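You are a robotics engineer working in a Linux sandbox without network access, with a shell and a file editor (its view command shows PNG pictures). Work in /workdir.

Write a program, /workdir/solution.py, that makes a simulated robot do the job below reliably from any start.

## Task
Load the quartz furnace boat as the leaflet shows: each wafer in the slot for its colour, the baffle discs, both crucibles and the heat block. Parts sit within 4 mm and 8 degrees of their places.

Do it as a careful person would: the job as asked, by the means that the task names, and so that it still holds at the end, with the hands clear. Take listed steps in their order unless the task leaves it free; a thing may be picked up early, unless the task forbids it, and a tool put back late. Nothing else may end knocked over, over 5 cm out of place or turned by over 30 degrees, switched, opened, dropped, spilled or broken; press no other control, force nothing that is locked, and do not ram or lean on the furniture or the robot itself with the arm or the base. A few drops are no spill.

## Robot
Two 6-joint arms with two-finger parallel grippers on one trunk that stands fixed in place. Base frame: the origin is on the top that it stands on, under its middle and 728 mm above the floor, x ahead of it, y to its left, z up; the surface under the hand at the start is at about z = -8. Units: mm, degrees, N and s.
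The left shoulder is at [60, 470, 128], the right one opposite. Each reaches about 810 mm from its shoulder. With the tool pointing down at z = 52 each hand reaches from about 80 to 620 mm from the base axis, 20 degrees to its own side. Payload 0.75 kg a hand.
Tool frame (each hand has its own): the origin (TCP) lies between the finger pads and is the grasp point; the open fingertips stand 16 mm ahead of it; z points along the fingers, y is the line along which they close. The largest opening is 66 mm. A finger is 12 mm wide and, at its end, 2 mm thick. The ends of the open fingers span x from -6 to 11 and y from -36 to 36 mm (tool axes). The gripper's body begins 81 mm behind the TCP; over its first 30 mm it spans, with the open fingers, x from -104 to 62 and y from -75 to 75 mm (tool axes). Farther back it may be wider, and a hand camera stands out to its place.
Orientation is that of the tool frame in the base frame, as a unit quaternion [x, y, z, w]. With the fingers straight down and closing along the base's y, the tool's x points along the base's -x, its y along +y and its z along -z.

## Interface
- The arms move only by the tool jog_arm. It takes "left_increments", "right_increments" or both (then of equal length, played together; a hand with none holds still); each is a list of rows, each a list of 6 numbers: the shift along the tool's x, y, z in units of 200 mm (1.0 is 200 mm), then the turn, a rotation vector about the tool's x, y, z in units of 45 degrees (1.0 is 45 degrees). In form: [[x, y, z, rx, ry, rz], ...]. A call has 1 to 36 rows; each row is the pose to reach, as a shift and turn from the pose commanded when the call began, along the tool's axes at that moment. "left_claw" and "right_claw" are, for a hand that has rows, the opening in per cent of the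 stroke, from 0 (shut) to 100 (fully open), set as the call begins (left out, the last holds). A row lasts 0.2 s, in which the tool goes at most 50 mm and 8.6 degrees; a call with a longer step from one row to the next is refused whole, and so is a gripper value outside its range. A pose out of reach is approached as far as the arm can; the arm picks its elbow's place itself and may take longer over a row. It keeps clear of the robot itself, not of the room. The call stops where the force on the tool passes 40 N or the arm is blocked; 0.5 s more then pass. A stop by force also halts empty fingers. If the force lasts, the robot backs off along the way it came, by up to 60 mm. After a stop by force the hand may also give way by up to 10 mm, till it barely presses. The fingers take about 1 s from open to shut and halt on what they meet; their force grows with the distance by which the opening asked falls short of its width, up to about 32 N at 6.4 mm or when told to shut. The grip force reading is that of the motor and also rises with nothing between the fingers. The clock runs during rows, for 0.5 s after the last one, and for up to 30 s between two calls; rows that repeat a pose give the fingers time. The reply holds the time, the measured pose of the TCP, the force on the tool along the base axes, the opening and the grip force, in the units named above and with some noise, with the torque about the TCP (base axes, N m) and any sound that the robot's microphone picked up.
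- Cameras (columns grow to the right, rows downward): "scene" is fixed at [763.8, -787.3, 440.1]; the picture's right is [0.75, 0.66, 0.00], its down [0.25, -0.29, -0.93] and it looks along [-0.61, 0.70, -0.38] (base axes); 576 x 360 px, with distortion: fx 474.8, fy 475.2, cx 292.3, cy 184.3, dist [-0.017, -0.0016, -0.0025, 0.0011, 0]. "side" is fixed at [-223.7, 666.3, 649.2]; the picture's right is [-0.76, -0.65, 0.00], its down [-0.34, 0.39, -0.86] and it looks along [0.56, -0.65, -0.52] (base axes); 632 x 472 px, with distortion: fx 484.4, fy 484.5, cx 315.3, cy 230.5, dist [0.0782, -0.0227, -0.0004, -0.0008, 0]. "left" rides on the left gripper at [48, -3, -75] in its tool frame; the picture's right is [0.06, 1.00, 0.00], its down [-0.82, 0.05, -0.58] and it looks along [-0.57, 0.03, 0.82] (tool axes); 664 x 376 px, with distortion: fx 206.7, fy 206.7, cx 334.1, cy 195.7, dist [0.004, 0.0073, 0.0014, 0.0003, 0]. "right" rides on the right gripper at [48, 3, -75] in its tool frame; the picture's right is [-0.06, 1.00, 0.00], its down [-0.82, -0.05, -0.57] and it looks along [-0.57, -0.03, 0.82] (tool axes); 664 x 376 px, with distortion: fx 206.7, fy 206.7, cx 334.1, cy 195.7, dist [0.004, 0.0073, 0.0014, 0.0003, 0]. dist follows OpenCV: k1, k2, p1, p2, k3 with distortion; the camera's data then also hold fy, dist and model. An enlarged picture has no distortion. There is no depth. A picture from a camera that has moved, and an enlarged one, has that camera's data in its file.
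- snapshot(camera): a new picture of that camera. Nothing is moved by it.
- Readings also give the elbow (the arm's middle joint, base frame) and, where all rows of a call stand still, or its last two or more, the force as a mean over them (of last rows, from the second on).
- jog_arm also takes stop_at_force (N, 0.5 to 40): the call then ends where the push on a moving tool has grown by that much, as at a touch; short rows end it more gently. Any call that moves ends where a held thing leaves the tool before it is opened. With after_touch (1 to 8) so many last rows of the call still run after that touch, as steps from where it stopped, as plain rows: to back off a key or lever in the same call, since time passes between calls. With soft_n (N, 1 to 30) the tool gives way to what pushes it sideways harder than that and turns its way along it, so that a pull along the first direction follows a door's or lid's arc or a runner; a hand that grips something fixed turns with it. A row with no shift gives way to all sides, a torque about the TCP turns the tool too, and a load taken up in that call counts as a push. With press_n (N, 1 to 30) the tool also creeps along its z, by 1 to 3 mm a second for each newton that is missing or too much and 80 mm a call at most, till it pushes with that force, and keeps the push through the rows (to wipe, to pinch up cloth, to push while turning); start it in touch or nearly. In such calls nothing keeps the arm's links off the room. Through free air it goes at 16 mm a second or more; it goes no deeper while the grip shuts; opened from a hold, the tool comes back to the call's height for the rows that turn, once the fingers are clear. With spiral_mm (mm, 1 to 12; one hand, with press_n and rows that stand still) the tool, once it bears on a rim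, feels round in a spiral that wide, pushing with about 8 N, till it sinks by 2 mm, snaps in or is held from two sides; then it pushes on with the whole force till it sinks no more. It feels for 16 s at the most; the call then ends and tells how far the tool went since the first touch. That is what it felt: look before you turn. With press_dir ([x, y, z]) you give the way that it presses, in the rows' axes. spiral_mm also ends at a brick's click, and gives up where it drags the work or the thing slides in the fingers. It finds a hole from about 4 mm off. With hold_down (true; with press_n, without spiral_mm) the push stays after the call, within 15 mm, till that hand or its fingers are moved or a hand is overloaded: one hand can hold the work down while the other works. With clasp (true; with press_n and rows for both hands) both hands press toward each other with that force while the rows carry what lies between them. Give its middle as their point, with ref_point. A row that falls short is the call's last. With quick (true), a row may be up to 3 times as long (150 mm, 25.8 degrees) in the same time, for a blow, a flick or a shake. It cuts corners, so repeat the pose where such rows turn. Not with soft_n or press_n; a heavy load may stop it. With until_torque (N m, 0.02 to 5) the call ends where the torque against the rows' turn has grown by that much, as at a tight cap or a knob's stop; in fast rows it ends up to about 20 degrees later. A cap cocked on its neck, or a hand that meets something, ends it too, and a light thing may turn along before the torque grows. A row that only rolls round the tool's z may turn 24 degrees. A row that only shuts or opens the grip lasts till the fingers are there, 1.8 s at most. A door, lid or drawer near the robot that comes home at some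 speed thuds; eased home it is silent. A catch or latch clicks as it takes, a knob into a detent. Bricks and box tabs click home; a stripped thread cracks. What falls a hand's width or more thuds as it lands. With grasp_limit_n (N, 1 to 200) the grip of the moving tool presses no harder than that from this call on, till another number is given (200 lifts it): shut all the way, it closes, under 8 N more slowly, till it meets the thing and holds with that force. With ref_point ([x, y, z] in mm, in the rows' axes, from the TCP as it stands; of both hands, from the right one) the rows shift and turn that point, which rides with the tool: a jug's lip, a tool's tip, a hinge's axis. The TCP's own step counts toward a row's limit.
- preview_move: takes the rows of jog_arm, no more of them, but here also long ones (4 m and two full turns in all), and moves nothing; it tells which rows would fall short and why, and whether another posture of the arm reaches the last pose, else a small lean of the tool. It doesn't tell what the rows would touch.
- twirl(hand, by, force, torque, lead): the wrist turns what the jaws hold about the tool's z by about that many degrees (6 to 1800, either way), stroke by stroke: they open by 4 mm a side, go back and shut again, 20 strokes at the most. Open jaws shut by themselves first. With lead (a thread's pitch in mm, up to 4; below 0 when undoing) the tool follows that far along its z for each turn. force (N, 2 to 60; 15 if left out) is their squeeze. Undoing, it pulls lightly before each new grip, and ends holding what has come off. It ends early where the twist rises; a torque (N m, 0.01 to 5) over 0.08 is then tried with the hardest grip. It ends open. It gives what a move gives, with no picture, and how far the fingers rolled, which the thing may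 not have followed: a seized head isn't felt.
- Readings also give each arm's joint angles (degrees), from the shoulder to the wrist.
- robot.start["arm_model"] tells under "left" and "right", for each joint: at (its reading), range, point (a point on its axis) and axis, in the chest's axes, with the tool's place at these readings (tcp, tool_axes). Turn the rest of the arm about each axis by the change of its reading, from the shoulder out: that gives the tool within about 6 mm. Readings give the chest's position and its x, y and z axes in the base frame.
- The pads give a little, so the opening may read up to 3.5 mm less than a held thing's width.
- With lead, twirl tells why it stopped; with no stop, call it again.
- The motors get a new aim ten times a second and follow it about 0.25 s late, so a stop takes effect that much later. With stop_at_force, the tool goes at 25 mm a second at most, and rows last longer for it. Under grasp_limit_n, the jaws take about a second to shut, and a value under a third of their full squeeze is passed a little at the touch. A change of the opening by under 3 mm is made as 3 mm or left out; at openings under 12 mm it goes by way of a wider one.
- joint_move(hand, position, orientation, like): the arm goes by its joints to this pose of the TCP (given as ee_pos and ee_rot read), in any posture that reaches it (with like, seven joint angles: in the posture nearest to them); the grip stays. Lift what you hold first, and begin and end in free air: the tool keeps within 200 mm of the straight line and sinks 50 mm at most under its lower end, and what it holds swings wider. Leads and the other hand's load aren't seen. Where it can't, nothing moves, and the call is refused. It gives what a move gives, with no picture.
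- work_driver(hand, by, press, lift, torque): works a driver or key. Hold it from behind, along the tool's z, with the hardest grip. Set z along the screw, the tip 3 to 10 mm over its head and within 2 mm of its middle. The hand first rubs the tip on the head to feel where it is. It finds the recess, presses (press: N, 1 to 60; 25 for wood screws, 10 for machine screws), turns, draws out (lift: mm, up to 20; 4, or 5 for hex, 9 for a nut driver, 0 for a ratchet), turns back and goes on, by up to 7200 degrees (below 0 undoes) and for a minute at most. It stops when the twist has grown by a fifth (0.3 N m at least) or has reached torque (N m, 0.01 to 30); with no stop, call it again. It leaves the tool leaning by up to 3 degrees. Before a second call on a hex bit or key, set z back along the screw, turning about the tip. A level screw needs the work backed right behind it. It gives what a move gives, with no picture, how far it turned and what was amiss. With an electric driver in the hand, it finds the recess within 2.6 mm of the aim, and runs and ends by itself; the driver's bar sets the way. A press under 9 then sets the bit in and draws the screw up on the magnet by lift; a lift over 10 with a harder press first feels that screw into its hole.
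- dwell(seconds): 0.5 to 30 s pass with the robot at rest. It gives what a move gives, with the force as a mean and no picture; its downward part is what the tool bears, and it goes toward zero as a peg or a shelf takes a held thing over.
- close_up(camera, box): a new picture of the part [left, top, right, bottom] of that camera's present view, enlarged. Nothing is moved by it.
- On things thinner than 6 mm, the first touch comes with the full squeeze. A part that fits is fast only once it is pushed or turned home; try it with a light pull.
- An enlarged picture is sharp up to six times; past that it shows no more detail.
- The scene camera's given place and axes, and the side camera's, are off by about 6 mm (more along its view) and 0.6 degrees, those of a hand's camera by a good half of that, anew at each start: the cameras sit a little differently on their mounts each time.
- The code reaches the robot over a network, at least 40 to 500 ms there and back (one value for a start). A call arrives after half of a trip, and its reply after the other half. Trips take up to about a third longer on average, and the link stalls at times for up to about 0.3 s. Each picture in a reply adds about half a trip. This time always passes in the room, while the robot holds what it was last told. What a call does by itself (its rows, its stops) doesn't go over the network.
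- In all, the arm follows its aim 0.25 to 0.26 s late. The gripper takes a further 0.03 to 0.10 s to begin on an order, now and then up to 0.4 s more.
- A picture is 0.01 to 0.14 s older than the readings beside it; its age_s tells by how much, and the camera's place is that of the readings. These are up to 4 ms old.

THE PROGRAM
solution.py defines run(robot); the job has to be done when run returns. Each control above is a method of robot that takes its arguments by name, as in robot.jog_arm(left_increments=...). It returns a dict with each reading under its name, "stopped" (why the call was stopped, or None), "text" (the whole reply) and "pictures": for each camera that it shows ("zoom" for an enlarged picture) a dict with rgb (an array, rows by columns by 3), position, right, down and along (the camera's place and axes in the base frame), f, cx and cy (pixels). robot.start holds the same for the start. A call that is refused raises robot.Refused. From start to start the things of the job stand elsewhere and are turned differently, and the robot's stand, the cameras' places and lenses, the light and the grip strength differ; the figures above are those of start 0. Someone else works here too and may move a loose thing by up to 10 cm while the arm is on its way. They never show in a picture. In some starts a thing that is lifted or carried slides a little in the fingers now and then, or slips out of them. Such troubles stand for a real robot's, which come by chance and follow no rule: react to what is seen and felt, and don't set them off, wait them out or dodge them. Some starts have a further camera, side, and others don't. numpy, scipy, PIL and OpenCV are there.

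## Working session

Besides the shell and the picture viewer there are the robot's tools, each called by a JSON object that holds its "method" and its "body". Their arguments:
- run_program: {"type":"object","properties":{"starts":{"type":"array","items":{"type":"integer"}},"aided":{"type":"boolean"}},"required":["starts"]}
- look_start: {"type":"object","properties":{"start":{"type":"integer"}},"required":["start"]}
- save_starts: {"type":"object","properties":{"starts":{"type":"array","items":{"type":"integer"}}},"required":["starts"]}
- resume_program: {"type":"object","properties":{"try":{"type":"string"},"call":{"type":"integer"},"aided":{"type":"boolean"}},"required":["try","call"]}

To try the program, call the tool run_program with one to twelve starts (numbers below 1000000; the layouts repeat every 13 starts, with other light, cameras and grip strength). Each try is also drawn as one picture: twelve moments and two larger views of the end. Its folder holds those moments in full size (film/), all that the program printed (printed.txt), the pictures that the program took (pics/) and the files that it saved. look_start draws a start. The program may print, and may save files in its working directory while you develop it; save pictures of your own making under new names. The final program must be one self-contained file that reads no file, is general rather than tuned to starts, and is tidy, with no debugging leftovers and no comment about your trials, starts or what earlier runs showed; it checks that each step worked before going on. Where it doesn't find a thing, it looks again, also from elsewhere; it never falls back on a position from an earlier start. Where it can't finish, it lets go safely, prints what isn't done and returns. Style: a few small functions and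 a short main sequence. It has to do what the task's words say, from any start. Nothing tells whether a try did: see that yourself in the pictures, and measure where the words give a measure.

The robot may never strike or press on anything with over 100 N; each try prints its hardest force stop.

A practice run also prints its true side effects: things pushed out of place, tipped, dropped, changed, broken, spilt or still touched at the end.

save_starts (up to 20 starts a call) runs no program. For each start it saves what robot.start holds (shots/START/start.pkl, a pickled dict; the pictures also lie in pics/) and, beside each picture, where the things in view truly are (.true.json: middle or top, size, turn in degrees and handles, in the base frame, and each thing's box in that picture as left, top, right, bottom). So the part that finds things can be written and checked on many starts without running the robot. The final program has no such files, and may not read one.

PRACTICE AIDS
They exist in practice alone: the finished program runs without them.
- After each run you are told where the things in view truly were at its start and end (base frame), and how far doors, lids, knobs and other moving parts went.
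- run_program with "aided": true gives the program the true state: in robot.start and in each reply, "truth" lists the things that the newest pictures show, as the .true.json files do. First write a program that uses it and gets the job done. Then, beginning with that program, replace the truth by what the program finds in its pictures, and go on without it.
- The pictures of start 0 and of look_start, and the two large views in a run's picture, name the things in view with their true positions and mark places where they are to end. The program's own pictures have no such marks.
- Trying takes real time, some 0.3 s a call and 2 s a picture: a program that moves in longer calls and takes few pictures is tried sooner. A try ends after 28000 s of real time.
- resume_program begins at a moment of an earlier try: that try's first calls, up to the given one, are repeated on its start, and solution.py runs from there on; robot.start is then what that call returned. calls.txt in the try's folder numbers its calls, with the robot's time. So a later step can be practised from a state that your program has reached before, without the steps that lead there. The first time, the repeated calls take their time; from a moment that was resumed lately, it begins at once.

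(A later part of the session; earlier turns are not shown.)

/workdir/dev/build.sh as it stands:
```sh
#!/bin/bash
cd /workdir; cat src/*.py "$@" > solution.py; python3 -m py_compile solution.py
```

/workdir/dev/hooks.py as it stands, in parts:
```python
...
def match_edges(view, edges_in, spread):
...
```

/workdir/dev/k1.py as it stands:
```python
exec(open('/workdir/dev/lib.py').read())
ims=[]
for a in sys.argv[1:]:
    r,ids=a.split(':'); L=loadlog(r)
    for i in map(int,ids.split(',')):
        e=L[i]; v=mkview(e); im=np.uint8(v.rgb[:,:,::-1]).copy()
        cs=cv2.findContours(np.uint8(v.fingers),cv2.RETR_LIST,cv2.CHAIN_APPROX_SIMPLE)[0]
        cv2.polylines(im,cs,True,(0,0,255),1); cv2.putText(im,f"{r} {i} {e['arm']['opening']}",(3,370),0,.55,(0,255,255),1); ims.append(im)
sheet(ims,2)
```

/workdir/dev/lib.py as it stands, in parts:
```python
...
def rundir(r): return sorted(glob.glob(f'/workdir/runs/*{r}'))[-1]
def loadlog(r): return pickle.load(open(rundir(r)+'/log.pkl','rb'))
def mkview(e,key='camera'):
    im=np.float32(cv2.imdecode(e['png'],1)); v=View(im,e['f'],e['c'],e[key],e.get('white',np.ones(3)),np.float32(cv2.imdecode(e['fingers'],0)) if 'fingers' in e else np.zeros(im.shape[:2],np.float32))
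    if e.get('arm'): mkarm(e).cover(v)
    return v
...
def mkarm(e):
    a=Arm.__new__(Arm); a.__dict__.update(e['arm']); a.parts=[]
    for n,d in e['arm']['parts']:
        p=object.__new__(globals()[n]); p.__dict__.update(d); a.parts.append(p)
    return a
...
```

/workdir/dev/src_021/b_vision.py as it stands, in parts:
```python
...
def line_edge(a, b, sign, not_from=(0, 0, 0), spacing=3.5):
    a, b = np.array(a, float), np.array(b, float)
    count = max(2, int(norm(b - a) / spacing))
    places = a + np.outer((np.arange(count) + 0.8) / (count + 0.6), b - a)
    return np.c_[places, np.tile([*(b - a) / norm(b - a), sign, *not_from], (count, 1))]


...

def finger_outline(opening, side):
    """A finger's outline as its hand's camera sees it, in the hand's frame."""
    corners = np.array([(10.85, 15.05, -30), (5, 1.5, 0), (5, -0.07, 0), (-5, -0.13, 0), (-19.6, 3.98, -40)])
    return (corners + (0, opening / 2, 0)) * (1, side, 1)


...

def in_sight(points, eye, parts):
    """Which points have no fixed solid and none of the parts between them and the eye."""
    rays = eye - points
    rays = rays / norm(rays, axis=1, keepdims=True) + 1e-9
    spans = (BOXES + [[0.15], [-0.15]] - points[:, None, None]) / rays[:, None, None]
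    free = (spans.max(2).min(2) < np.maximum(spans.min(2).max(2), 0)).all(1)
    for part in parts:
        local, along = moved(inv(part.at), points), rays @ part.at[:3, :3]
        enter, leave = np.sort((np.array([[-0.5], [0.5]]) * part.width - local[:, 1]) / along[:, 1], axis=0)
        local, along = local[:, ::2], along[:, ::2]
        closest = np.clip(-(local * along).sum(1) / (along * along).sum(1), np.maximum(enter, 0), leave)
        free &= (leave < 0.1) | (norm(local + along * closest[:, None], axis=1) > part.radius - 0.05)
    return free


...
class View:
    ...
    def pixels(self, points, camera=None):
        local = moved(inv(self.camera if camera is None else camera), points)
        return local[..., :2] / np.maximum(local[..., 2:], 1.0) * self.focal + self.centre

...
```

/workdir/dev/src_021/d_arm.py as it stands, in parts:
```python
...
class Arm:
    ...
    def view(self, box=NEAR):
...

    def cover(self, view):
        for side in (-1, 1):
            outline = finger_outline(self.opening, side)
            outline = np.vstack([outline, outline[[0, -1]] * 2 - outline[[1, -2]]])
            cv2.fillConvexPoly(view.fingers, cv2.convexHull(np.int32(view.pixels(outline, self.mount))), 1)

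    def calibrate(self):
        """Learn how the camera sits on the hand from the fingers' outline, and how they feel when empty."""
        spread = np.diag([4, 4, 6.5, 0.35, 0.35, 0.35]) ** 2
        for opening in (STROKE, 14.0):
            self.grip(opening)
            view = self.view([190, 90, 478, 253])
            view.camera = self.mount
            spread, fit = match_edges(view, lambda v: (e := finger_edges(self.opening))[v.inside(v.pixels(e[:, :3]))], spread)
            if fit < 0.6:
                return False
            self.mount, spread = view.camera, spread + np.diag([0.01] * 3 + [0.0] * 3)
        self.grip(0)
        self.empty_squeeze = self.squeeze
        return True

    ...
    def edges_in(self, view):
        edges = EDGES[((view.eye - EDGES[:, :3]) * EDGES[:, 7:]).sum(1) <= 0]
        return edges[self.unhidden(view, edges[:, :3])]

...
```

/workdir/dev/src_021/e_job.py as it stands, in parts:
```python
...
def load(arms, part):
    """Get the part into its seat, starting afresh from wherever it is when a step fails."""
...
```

View /workdir/dev/a.png

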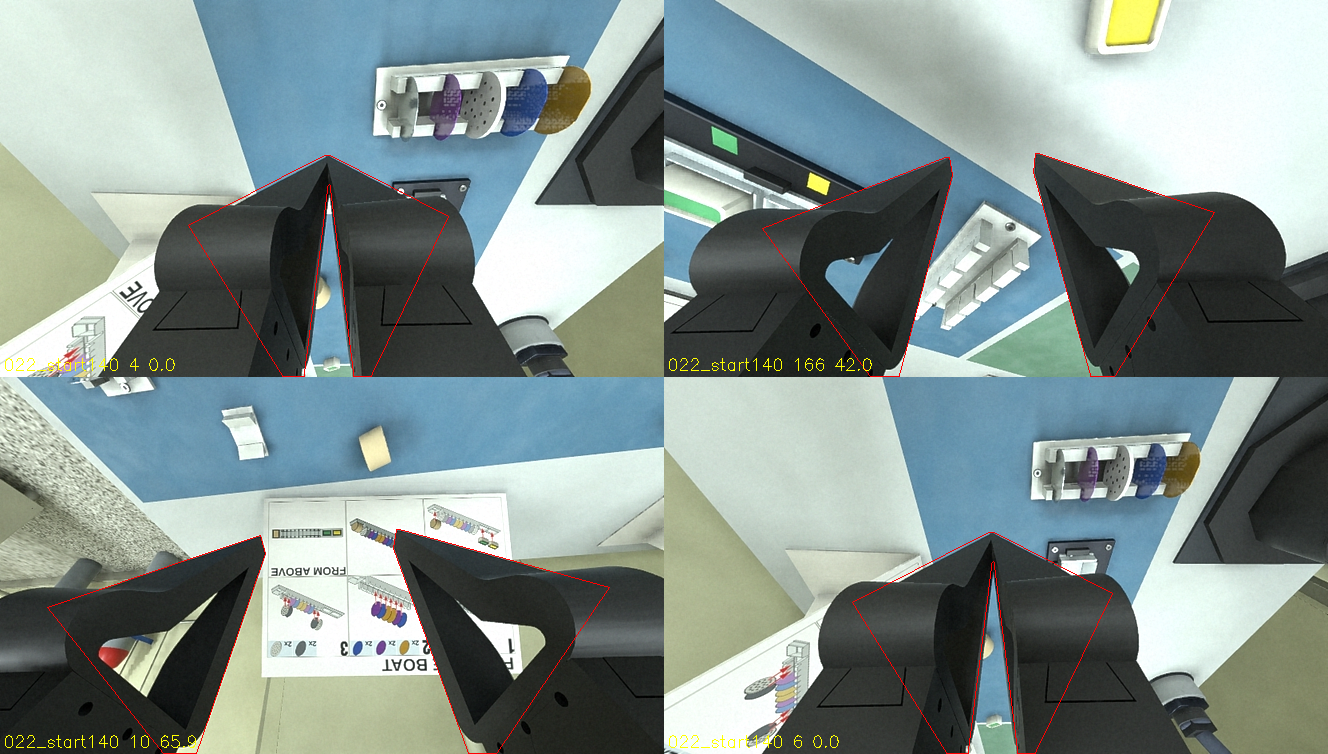

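```bash
cd /workdir && cat > dev/k3.py <<'E'
exec(open('/workdir/dev/lib.py').read())
L=loadlog('022_start140'); e=L[4]; v=mkview(e); M=e['arm']['mount']
for side,a,b in [(1,(440,195),(561,192)),(1,(463,213),(600,210)),(1,(474,255),(622,255)),(1,(472,283),(618,282)),(1,(494,322),(664,320)),(-1,(195,205),(81,211)),(-1,(155,260),(26,268)),(-1,(157,288),(30,296)),(-1,(137,320),(0,330))]:
    r=least_squares(lambda p:np.r_[v.pixels(p,M)-a,v.pixels(p+[0,21*side,0],M)-b],[15,25*side,-60]); print(side,r.x,r.fun)
E
python3 dev/k3.py
```

```text
1 [ 24.62  23.46 -63.4 ] [ 0.03  0.86 -0.03 -0.84]
1 [ 24.58  25.04 -68.49] [ 0.03  0.96 -0.03 -0.94]
1 [ 20.86  25.05 -74.  ] [ 0.06  2.17 -0.06 -2.12]
1 [ 17.22  24.83 -76.1 ] [ 0.03  1.31 -0.03 -1.28]
1 [ 17.06  24.9  -81.41] [ 0.01  0.58 -0.01 -0.57]
-1 [ 25.86 -20.09 -65.22] [ 0.03  0.78 -0.03 -0.8 ]
-1 [ 21.75 -23.37 -73.87] [ 0.06  2.06 -0.06 -2.11]
-1 [ 17.68 -23.71 -76.1 ] [ 0.06  2.39 -0.06 -2.44]
-1 [ 16.2  -24.5  -80.29] [ 0.07  3.62 -0.07 -3.71]
```

```bash
cd /workdir && python3 - <<'E'
import re
p='src/b_vision.py'; s=open(p).read()
old=s[s.index('def finger_outline'):s.index('def in_sight')]
new='''# A shut finger as its hand's camera sees it, in the hand's frame: the outline of its tip, its root and its knuckle.
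TIP = [(10.85, 15.05, -30), (5, 1.5, 0), (5, -0.07, 0), (-5, -0.13, 0), (-19.6, 3.98, -40)]
ROOT = [(16.7, 28.6, -60), (-34.2, 8.1, -80)]
KNUCKLE = [(25, 12, -62), (26, 25, -63), (22, 26, -74), (17, 26, -88)]


def on_finger(points, opening, side):
    return np.add(points, (0, opening / 2, 0)) * (1, side, 1)


def finger_edges(opening):
    return np.vstack([line_edge(a, b, -side, spacing=1.0) for side in (-1, 1)
                      for a, b in itertools.pairwise(on_finger(TIP, opening, side))])


'''
s=s.replace(old,new); open(p,'w').write(s)
p='src/d_arm.py'; s=open(p).read()
old=s[s.index('    def cover'):s.index('    def calibrate')]
new='''    def cover(self, view):
        for side, shape in itertools.product((-1, 1), (TIP, KNUCKLE)):
            pixels = view.pixels(on_finger(shape + ROOT, self.opening, side), self.mount)
            cv2.fillConvexPoly(view.fingers, cv2.convexHull(np.int32(pixels)), 1)

'''
s=s.replace(old,new); open(p,'w').write(s)
E
grep -n finger_outline src/* dev/lib.py dev/hooks.py; python3 dev/k1.py 022_start140:166,10 022_start137:4 022_start134:4
```

```text
(no output)
```

View /workdir/dev/a.png

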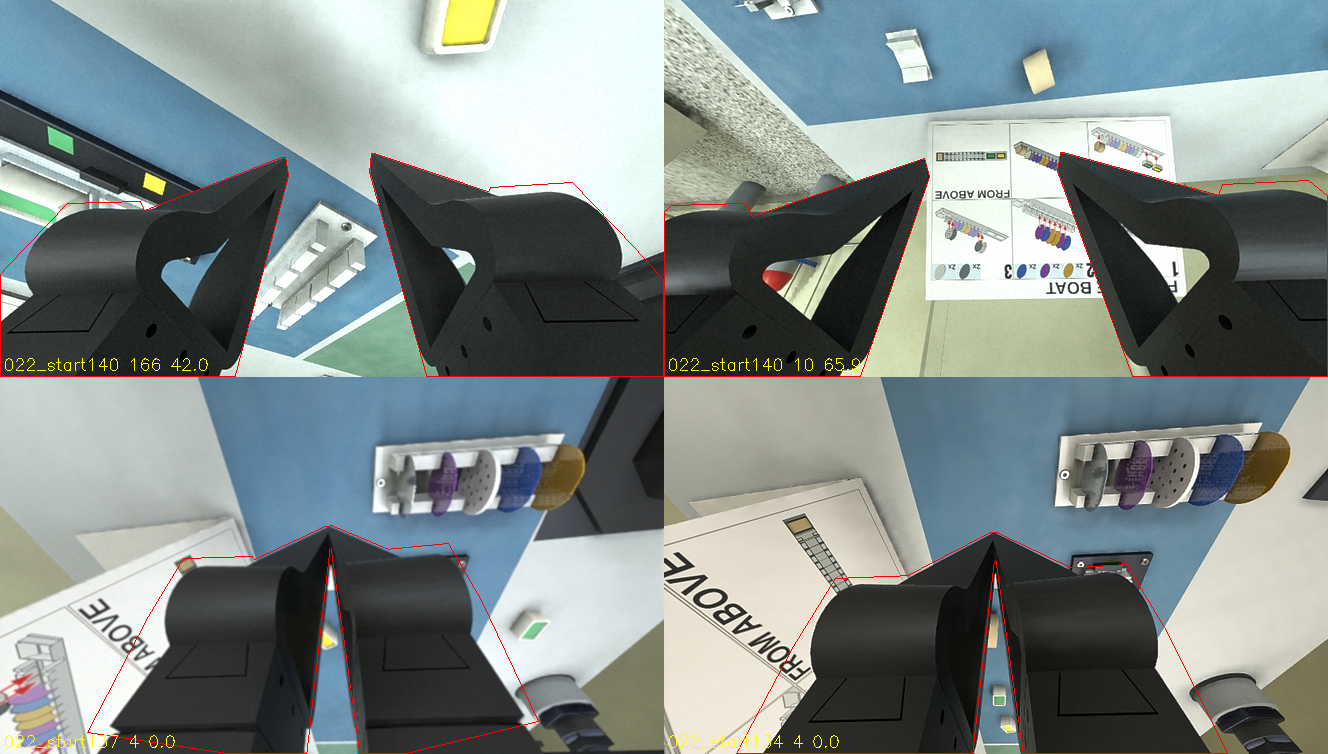

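```bash
cd /workdir && sed -i 's/KNUCKLE = .*/KNUCKLE = [(24, 12, -63), (25, 25, -64), (22, 26, -74), (17, 26, -88)]/' src/b_vision.py && cat dev/j1.py; python3 dev/j1.py 022_start140 272 274 v | cut -c1-200; grep -B12 -A3 "left the tool" runs/021_start133/dev.txt | cut -c1-200; sed -n 281,292p runs/022_start140/dev.txt | cut -c1-200; grep -c "plan .* left " runs/0{14,17,21,22}*/dev.txt | tr '\n' ' '
```

```text
exec(open('/workdir/dev/lib.py').read())
J=pickle.load(open(rundir(sys.argv[1])+'/jogs.pkl','rb'))
a,b=int(sys.argv[2]),int(sys.argv[3])
for e in J:
    if a<=e['call']<=b:
        print(e['call'],e['side'],'n',len(e['commands']),'dt %.1f'%(e['t1']-e['t0']),'q0',e['q0'].round(1),'q1',e['q1'].round(1),'lag',(e['q1']-e['commands'][-1]).round(2),e['force'], e['posture'])
        if len(sys.argv)>4: print(e['commands'].round(1))
272 left n 7 dt 2.1 q0 [-38.4  28.3  89.9   9.1  62.2  91.9] q1 [-38.5  26.   87.6   8.2  66.7  93.4] lag [ 0.13  2.48  0.69 -0.07 -0.21 -0.15] [0.9, 0.1, -6.1] [38.5, 26.0, 0.0, 87.6, -8.2, 66.6, -93
[[-38.4  26.2  88.9   8.9  63.   92.2]
 [-38.5  25.4  88.5   8.7  63.7  92.5]
 [-38.6  24.8  88.    8.6  64.7  92.8]
 [-38.6  24.2  87.5   8.4  65.8  93.2]
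 [-38.6  23.7  87.    8.3  66.6  93.4]
 [-38.6  23.5  86.9   8.2  66.9  93.5]
 [-38.6  23.5  86.9   8.2  66.9  93.5]]
273 left n 36 dt 6.9 q0 [-38.5  26.   87.6   8.2  66.7  93.4] q1 [-45.7  34.8  56.6   2.5  98.6  29.1] lag [ 2.17 -6.52 12.92  6.12 -7.17 37.25] [1.3, -2.5, 0.3] [45.7, 34.9, 0.0, 56.5, -2.6, 98.6, -2
[[-38.6  22.9  86.1   7.9  68.1  93.8]
 [-38.6  21.6  84.3   7.7  71.3  94.4]
 [-38.6  20.3  81.8   7.4  75.1  95.2]
 [-38.6  19.4  79.4   7.3  78.4  95.8]
 [-38.6  19.1  78.3   7.2  79.8  96.1]
 [-38.6  19.3  78.2   7.2  79.9  95.5]
 [-38.7  20.1  78.1   7.4  80.   95. ]
 [-38.8  21.3  77.9   7.5  80.2  94.2]
 [-39.   21.5  77.6   7.6  80.5  93.1]
 [-39.2  21.7  77.2   7.6  80.9  91.8]
 [-39.4  22.   76.8   7.6  81.3  90.1]
 [-39.7  22.3  76.2   7.6  81.9  88.3]
 [-40.   22.7  75.6   7.6  82.5  86.1]
 [-40.3  23.2  74.9   7.5  83.2  83.7]
 [-40.7  23.7  74.1   7.3  83.9  81.1]
 [-41.1  24.2  73.2   7.2  84.7  78.3]
 [-41.5  24.8  72.3   7.1  85.6  75.3]
 [-41.9  25.4  71.2   7.   86.6  72.1]
 [-42.3  26.1  70.1   6.8  87.6  68.8]
 [-42.7  26.8  68.9   6.6  88.6  65.3]
 [-43.1  27.6  67.6   6.3  89.8  61.6]
 [-43.5  28.4  66.3   6.   90.9  57.7]
 [-43.8  29.3  64.8   5.6  92.1  53.8]
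 [-44.2  30.2  63.3   5.2  93.3  49.7]
 [-44.6  31.1  61.8   4.8  94.5  45.4]
 [-44.9  32.1  60.1   4.2  95.7  41.1]
 [-45.3  33.   58.5   3.6  97.   36.6]
 [-45.6  34.   56.8   3.   98.2  32. ]
 [-45.9  35.   55.1   2.3  99.4  27.3]
 [-46.2  36.   53.3   1.6 100.5  22.5]
 [-46.5  36.9  51.6   0.8 101.6  17.6]
 [-46.8  37.9  49.9  -0.  102.6  12.6]
 [-47.1  38.8  48.3  -0.9 103.5   7.6]
 [-47.3  39.7  46.7  -1.8 104.4   2.4]
 [-47.6  40.6  45.1  -2.7 105.1  -2.8]
 [-47.9  41.4  43.7  -3.6 105.7  -8.1]]
274 left n 1 dt 1.1 q0 [-45.7  34.8  56.6   2.5  98.6  29.1] q1 [-45.7  34.8  56.6   2.5  98.6  29.1] lag [0. 0. 0. 0. 0. 0.] [2.2, -3.0, 1.5] [45.7, 34.9, 0.0, 56.5, -2.6, 98.6, -29.2]
[[-45.7  34.8  56.6   2.5  98.6  29.1]]
[291 578s] match#141 fit 0.91 n 130 innov [ 0.01  0.01 -0.09  0.03  0.01 -0.05] maha 0.2 hand [ -0.13 111.08  56.02] cpu 0.1
[291 578s] SEATED oxide crucible (array([ 0.17, -0.69,  0.69, -0.79,  0.02,  0.64]), np.True_)
[291 578s] PART sulfur crucible [100.81 354.12  13.15]
[294 589s] REPLY ['every row is in reach'] None
[294 589s] easing 1.0 0 0 0.0
[294 589s] plan sulfur crucible left 41.6 [-18.   0.   0.] [90.  0.  0.]
[296 595s] match#143 fit 0.78 n 65 innov [-2.84 -1.1  -0.02  0.16 -0.49 -0.27] maha 2.3 hand [102.48 351.37  94.58] cpu 0.1
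[298 597s] match#144 fit 0.79 n 47 innov [-0.66 -0.24  0.15 -0.03 -0.01 -0.04] maha 0.8 hand [101.31 356.    43.76] cpu 0.1
[301 601s] match#145 fit 0.00 n 31 innov [ 0.  0.  0.  0.  0. -0.] maha 0.0 hand [ 99.46 356.34  13.02] cpu 0.0
[303 605s] opening 25.1 miss [-0.96 -1.15 -0.41  0.19 -0.07 -0.25]
[303 605s] squeeze left 26.0 32.2 22.7 1.42
[304 607s] squeeze left 26.0 32.1 22.7 1.41
[305 610s] REPLY ['stopped in row 8 (left hand): the held thing left the tool; the commanded pose is now the measured one'] stopped in row 8 (left hand): the held thing left the tool; the commanded po
[305 610s] squeeze left 26.0 23.7 22.7 1.04
[307 613s] TROUBLE sulfur crucible it is not in the fingers
[313 630s] match#146 fit 0.72 n 101 innov [ 0.21  0.59  0.27 -0.2   0.01  0.18] maha 0.9 hand [ -4.07 164.75  40.11] cpu 0.1
[298 568s] easing 1.0 0 0 0.0
[298 568s] plan oxide crucible left 42.0 [-89. -15.   0.] [-90. -15.   0.]
[300 575s] match#151 fit 0.89 n 121 innov [ 6.98 -3.8  -4.35 -0.92  0.38  0.29] maha 1.9 hand [117.77 350.32  95.03] cpu 0.1
[302 577s] match#152 fit 0.98 n 44 innov [-0.12 -0.74  0.9   0.08  0.06  0.02] maha 0.7 hand [123.33 344.35  42.31] cpu 0.1
[306 582s] match#153 fit 0.00 n 14 innov [ 0. -0.  0.  0. -0. -0.] maha 0.0 hand [121.94 335.56  12.66] cpu 0.0
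[311 589s] opening 25.1 miss [-0.65  0.35  0.06  0.13 -0.26 -0.1 ]
[311 589s] squeeze left 26.0 32.8 23.9 1.37
[312 591s] squeeze left 26.0 32.7 23.9 1.37
[314 596s] match#154 fit 0.96 n 146 innov [-0.65  0.52  0.27 -0.17 -0.1   0.02] maha 0.6 hand [  1.73 110.36 118.59] cpu 0.1
[314 596s] squeeze left 26.0 33.0 23.9 1.38
[314 596s] hold#155 [-1.64 -0.04 -0.77  0.14  0.83 -0.1 ] true-est [ 0.9 -0.4  0.6]
[316 598s] match#156 fit 0.94 n 90 innov [ 0.52  0.65  0.01 -0.16  0.11 -0.11] maha 0.7 hand [ -0.87 112.92  37.46] cpu 0.1
runs/014_start101/dev.txt:1 runs/014_start102/dev.txt:1 runs/014_start103/dev.txt:0 runs/014_start104/dev.txt:1 runs/014_start105/dev.txt:0 runs/014_start106/dev.txt:4 runs/014_start107/dev.txt:1 runs/014_start108/dev.txt:5 runs/014_start109/dev.txt:1 runs/014_start110/dev.txt:0 runs/014_start111/dev.txt:0 runs/014_start112/dev.txt:0 runs/017_start113/dev.txt:0 runs/017_start115/dev.txt:0 runs/017_start117/dev.txt:1 runs/017_start119/dev.txt:5 runs/017_start121/dev.txt:3 runs/017_start122/dev.txt:1 runs/017_start123/dev.txt:0 runs/017_start124/dev.txt:0 runs/017_start125/dev.txt:0 runs/017_start127/dev.txt:1 runs/017_start129/dev.txt:0 runs/017_start131/dev.txt:0 runs/021_start113/dev.txt:0 runs/021_start115/dev.txt:2 runs/021_start128/dev.txt:1 runs/021_start130/dev.txt:1 runs/021_start133/dev.txt:3 runs/021_start22/dev.txt:0 runs/022_start134/dev.txt:4 runs/022_start135/dev.txt:1 runs/022_start136/dev.txt:0 runs/022_start137/dev.txt:0 runs/022_start138/dev.txt:0 runs/022_start139/dev.txt:0 runs/022_start140/dev.txt:3 runs/022_start141/dev.txt:1 runs/022_start142/dev.txt:0 runs/022_start143/dev.txt:1 runs/022_start144/dev.txt:0 runs/022_start145/dev.txt:3 
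```

```bash
cd /workdir && cat > dev/k4.py <<'E'
exec(open('/workdir/dev/lib.py').read())
for d in sorted(glob.glob(f'/workdir/runs/{sys.argv[1]}*')):
    L=pickle.load(open(d+'/log.pkl','rb')); out=[]
    for i,e in enumerate(L):
        if e['kind']=='match' and e.get('arm') and e['fit']<0.75 and len(e['edges'])>=40:
            v=mkview(e,'guess'); a=mkarm(e); left,fit=match_edges(v,a.edges_in,e['spread'])
            out.append('%d:%.2f/%d>%.2f/%d'%(i,e['fit'],len(e['edges']),fit,len(a.edges_in(v))))
    print(d[-3:],' '.join(out))
E
python3 dev/k4.py 022
```

```text
134 4:0.29/554>0.97/160 5:0.45/397>0.96/170 6:0.72/268>0.96/185 147:0.74/70>0.74/70
135 4:0.33/578>0.96/164 5:0.44/424>0.95/174 6:0.65/282>0.96/186
136 4:0.34/440>0.97/147 5:0.65/240>0.96/161 137:0.75/63>0.75/61
137 4:0.26/607>0.95/146 5:0.33/548>0.97/166 6:0.56/355>0.96/175
138 4:0.39/409>0.97/152 5:0.72/247>0.95/169 104:0.70/149>0.70/149
139 4:0.54/297>0.94/163 5:0.68/248>0.97/174 142:0.61/267>0.97/144 149:0.66/54>0.69/53
140 4:0.30/559>0.95/164 5:0.49/350>0.95/174 6:0.70/274>0.96/187 164:0.73/97>0.73/97 165:0.70/40>0.70/40
141 4:0.29/580>0.95/164 5:0.43/409>0.97/174 6:0.64/305>0.96/187 139:0.75/55>0.75/55
142 138:0.66/55>0.66/55
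143 65:0.72/102>0.76/95 77:0.61/132>0.62/131 159:0.71/45>0.71/45
144 37:0.71/94>0.71/94 107:0.73/191>0.73/191
145 135:0.74/65>0.74/65 150:0.28/65>0.28/65
```

```bash
cd /workdir; cat > dev/k5.py <<'E'
exec(open('/workdir/dev/lib.py').read())
R=[]
for d in sorted(glob.glob(f'/workdir/runs/{sys.argv[1]}*')):
    for g in pickle.load(open(d+'/goes.pkl','rb')):
        m=(g['b']-g['goal'])[:3,3]; R.append((m[2],norm(m[:2]),d[-3:],g['call'],g['side'],g['held'],g.get('pace',25),g['a'][:3,3].round(),g['goal'][:3,3].round(),g['q'].round(),m.round(1)))
z=np.array([r[0] for r in R]); h=np.array([r[1] for r in R]); print(len(R),np.percentile(z,[0,.5,2,10,50,90,98,99.5,100]),np.percentile(h,[50,90,98,99.5,100]))
low=[r for r in R if r[8][2]<100]
for r in sorted(low,key=lambda r:r[0])[:14]: print(*r[2:])
print()
for r in sorted(low,key=lambda r:-r[1])[:14]: print(*r[2:])
E
python3 dev/k5.py 022
```

```text
2106 [-9.56 -7.72 -5.5  -2.69 -0.4   1.1   2.2   4.13  9.74] [0.9  1.83 2.66 3.15 5.04]
139 277 right None 6 [-14. 294.  71.] [-15. 292.  71.] [ 67.  42.  60.   8.  54. 157.] [-0.9 -2.9 -9.4]
141 251 left baffle disc of slot 10 6 [-1. 62. 80.] [-1. 62. 76.] [-62.  51.  38.   0.  93. -62.] [-1.1  1.6 -9.3]
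134 72 right coated wafer of slot 4 8 [ 15. 306.  45.] [ 15. 305.  76.] [ 63.  58.  43.  55.  41. -70.] [ 0.1 -1.7 -9.1]
140 394 right heat block 25 [  -2. -174.  115.] [   3. -175.   62.] [ 23.  -5. 129.  -0.  55.  20.] [-2.3 -0.6 -8.4]
142 362 right None 8 [ -0. 168.  23.] [ -0. 159.  52.] [ 59.  39.  65.  12.  62. -35.] [-1.  -3.4 -7.9]
140 322 left None 8 [  0. 111.  25.] [  0. 118.  55.] [-62.  43.  56.  -9.  71.  24.] [-1.5  3.  -7.8]
140 384 right None 8 [144. -20.  54.] [156. -17.  27.] [ 37.  21. 102.  -8.  35.  18.] [-4.4  0.5 -7.7]
142 260 right baffle disc of slot 10 8 [-15. 305.  44.] [-15. 305.  76.] [ 63.  50.  49.  30.  41. -41.] [ 0.3 -0.6 -7.7]
140 396 right heat block 6 [   1. -176.   53.] [   3. -175.   62.] [ 24.  -5. 129.  -1.  54.  20.] [-2.5 -1.3 -7.6]
140 281 right None 25 [ -2. 110.  49.] [  0. 110.  74.] [ 59.  24.  86.   0.  68. 145.] [-1.   0.1 -7.4]
135 312 right sulfur crucible 25 [ -0. 164. 118.] [ -0. 168.  36.] [ 63.  45.  55.   5.  76. -29.] [-2.6 -3.7 -7.1]
145 43 right coated wafer of slot 3 8 [-76. 305.  46.] [-75. 305.  76.] [ 75.  50.  50.  19.  39. -19.] [ 0.6 -1.7 -7.1]
140 403 right None 8 [   1. -177.   33.] [   2. -177.   63.] [ 24.  -6. 129.  -1.  55.  21.] [-2.6  0.7 -7. ]
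136 260 right baffle disc of slot 10 8 [-15. 306.  45.] [-15. 305.  75.] [ 66.  49.  51.  22.  47. -42.] [ 0.2 -1.7 -6.8]

143 207 right dummy wafer of slot 9 6 [-1. 37. 74.] [ 0. 40. 76.] [54. 20. 88.  3. 72. 52.] [1.6 4.8 5.4]
135 312 right sulfur crucible 25 [ -0. 164. 118.] [ -0. 168.  36.] [ 63.  45.  55.   5.  76. -29.] [-2.6 -3.7 -7.1]
140 384 right None 8 [144. -20.  54.] [156. -17.  27.] [ 37.  21. 102.  -8.  35.  18.] [-4.4  0.5 -7.7]
135 276 left None 25 [ 65. 420.  91.] [ 67. 422.  42.] [-29.  11. 110.  -2.  62. -45.] [-0.9 -3.8  1.2]
142 362 right None 8 [ -0. 168.  23.] [ -0. 159.  52.] [ 59.  39.  65.  12.  62. -35.] [-1.  -3.4 -7.9]
135 207 right dummy wafer of slot 9 25 [  2.  39. 119.] [-1. 40. 78.] [56. 22. 86.  2. 71. 55.] [-2.7  2.2  1.4]
142 335 right sulfur crucible 5 [ -0. 167.  39.] [  0. 167.  25.] [ 59.  40.  66.  14.  56. -36.] [-0.5  3.4  7. ]
140 322 left None 8 [  0. 111.  25.] [  0. 118.  55.] [-62.  43.  56.  -9.  71.  24.] [-1.5  3.  -7.8]
140 378 right None 25 [144. -19.  98.] [146. -20.  55.] [ 38.  17. 103.  -7.  39.  18.] [-3.1 -0.6 -6.3]
140 404 right None 25 [  -1. -176.   56.] [   0. -176.   70.] [ 24.  -8. 129.   0.  56.  20.] [-1.4  2.8 -0.8]
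143 210 right dummy wafer of slot 9 6 [ 1. 42. 78.] [ 0. 40. 76.] [54. 20. 90.  3. 72. 53.] [-1.8 -2.6 -1.1]
136 81 right None 8 [ 46. 282.  64.] [ 45. 305.  46.] [ 59.  54.  51.  41.  40. -63.] [ 1.9 -2.5 -1.1]
135 85 right None 6 [ 46. 280.  63.] [ 45. 282.  65.] [ 57.  46.  61.  47.  36. -62.] [3.1 0.1 2.2]
140 397 right heat block 6 [   1. -177.   54.] [   3. -175.   62.] [ 24.  -7. 129.   0.  54.  20.] [-2.   2.3 -0.5]
```

```bash
cd /workdir && dev/build.sh dev/hooks.py && ls runs/022_start140 runs/022_start140/film && du -sh runs && df -h /workdir | tail -1
```

```text
runs/022_start140:
calls.txt
dev.txt
film
film.png
goes.pkl
jogs.pkl
log.pkl
pics
printed.txt
solution.py

runs/022_start140/film:
00_0s.png
01_30s.png
02_82s.png
03_108s.png
04_139s.png
05_178s.png
06_258s.png
07_323s.png
08_402s.png
09_505s.png
10_706s.png
11_795s.png
6.3G	runs
/dev/vda        252G  7.9G   74G  10% /
```

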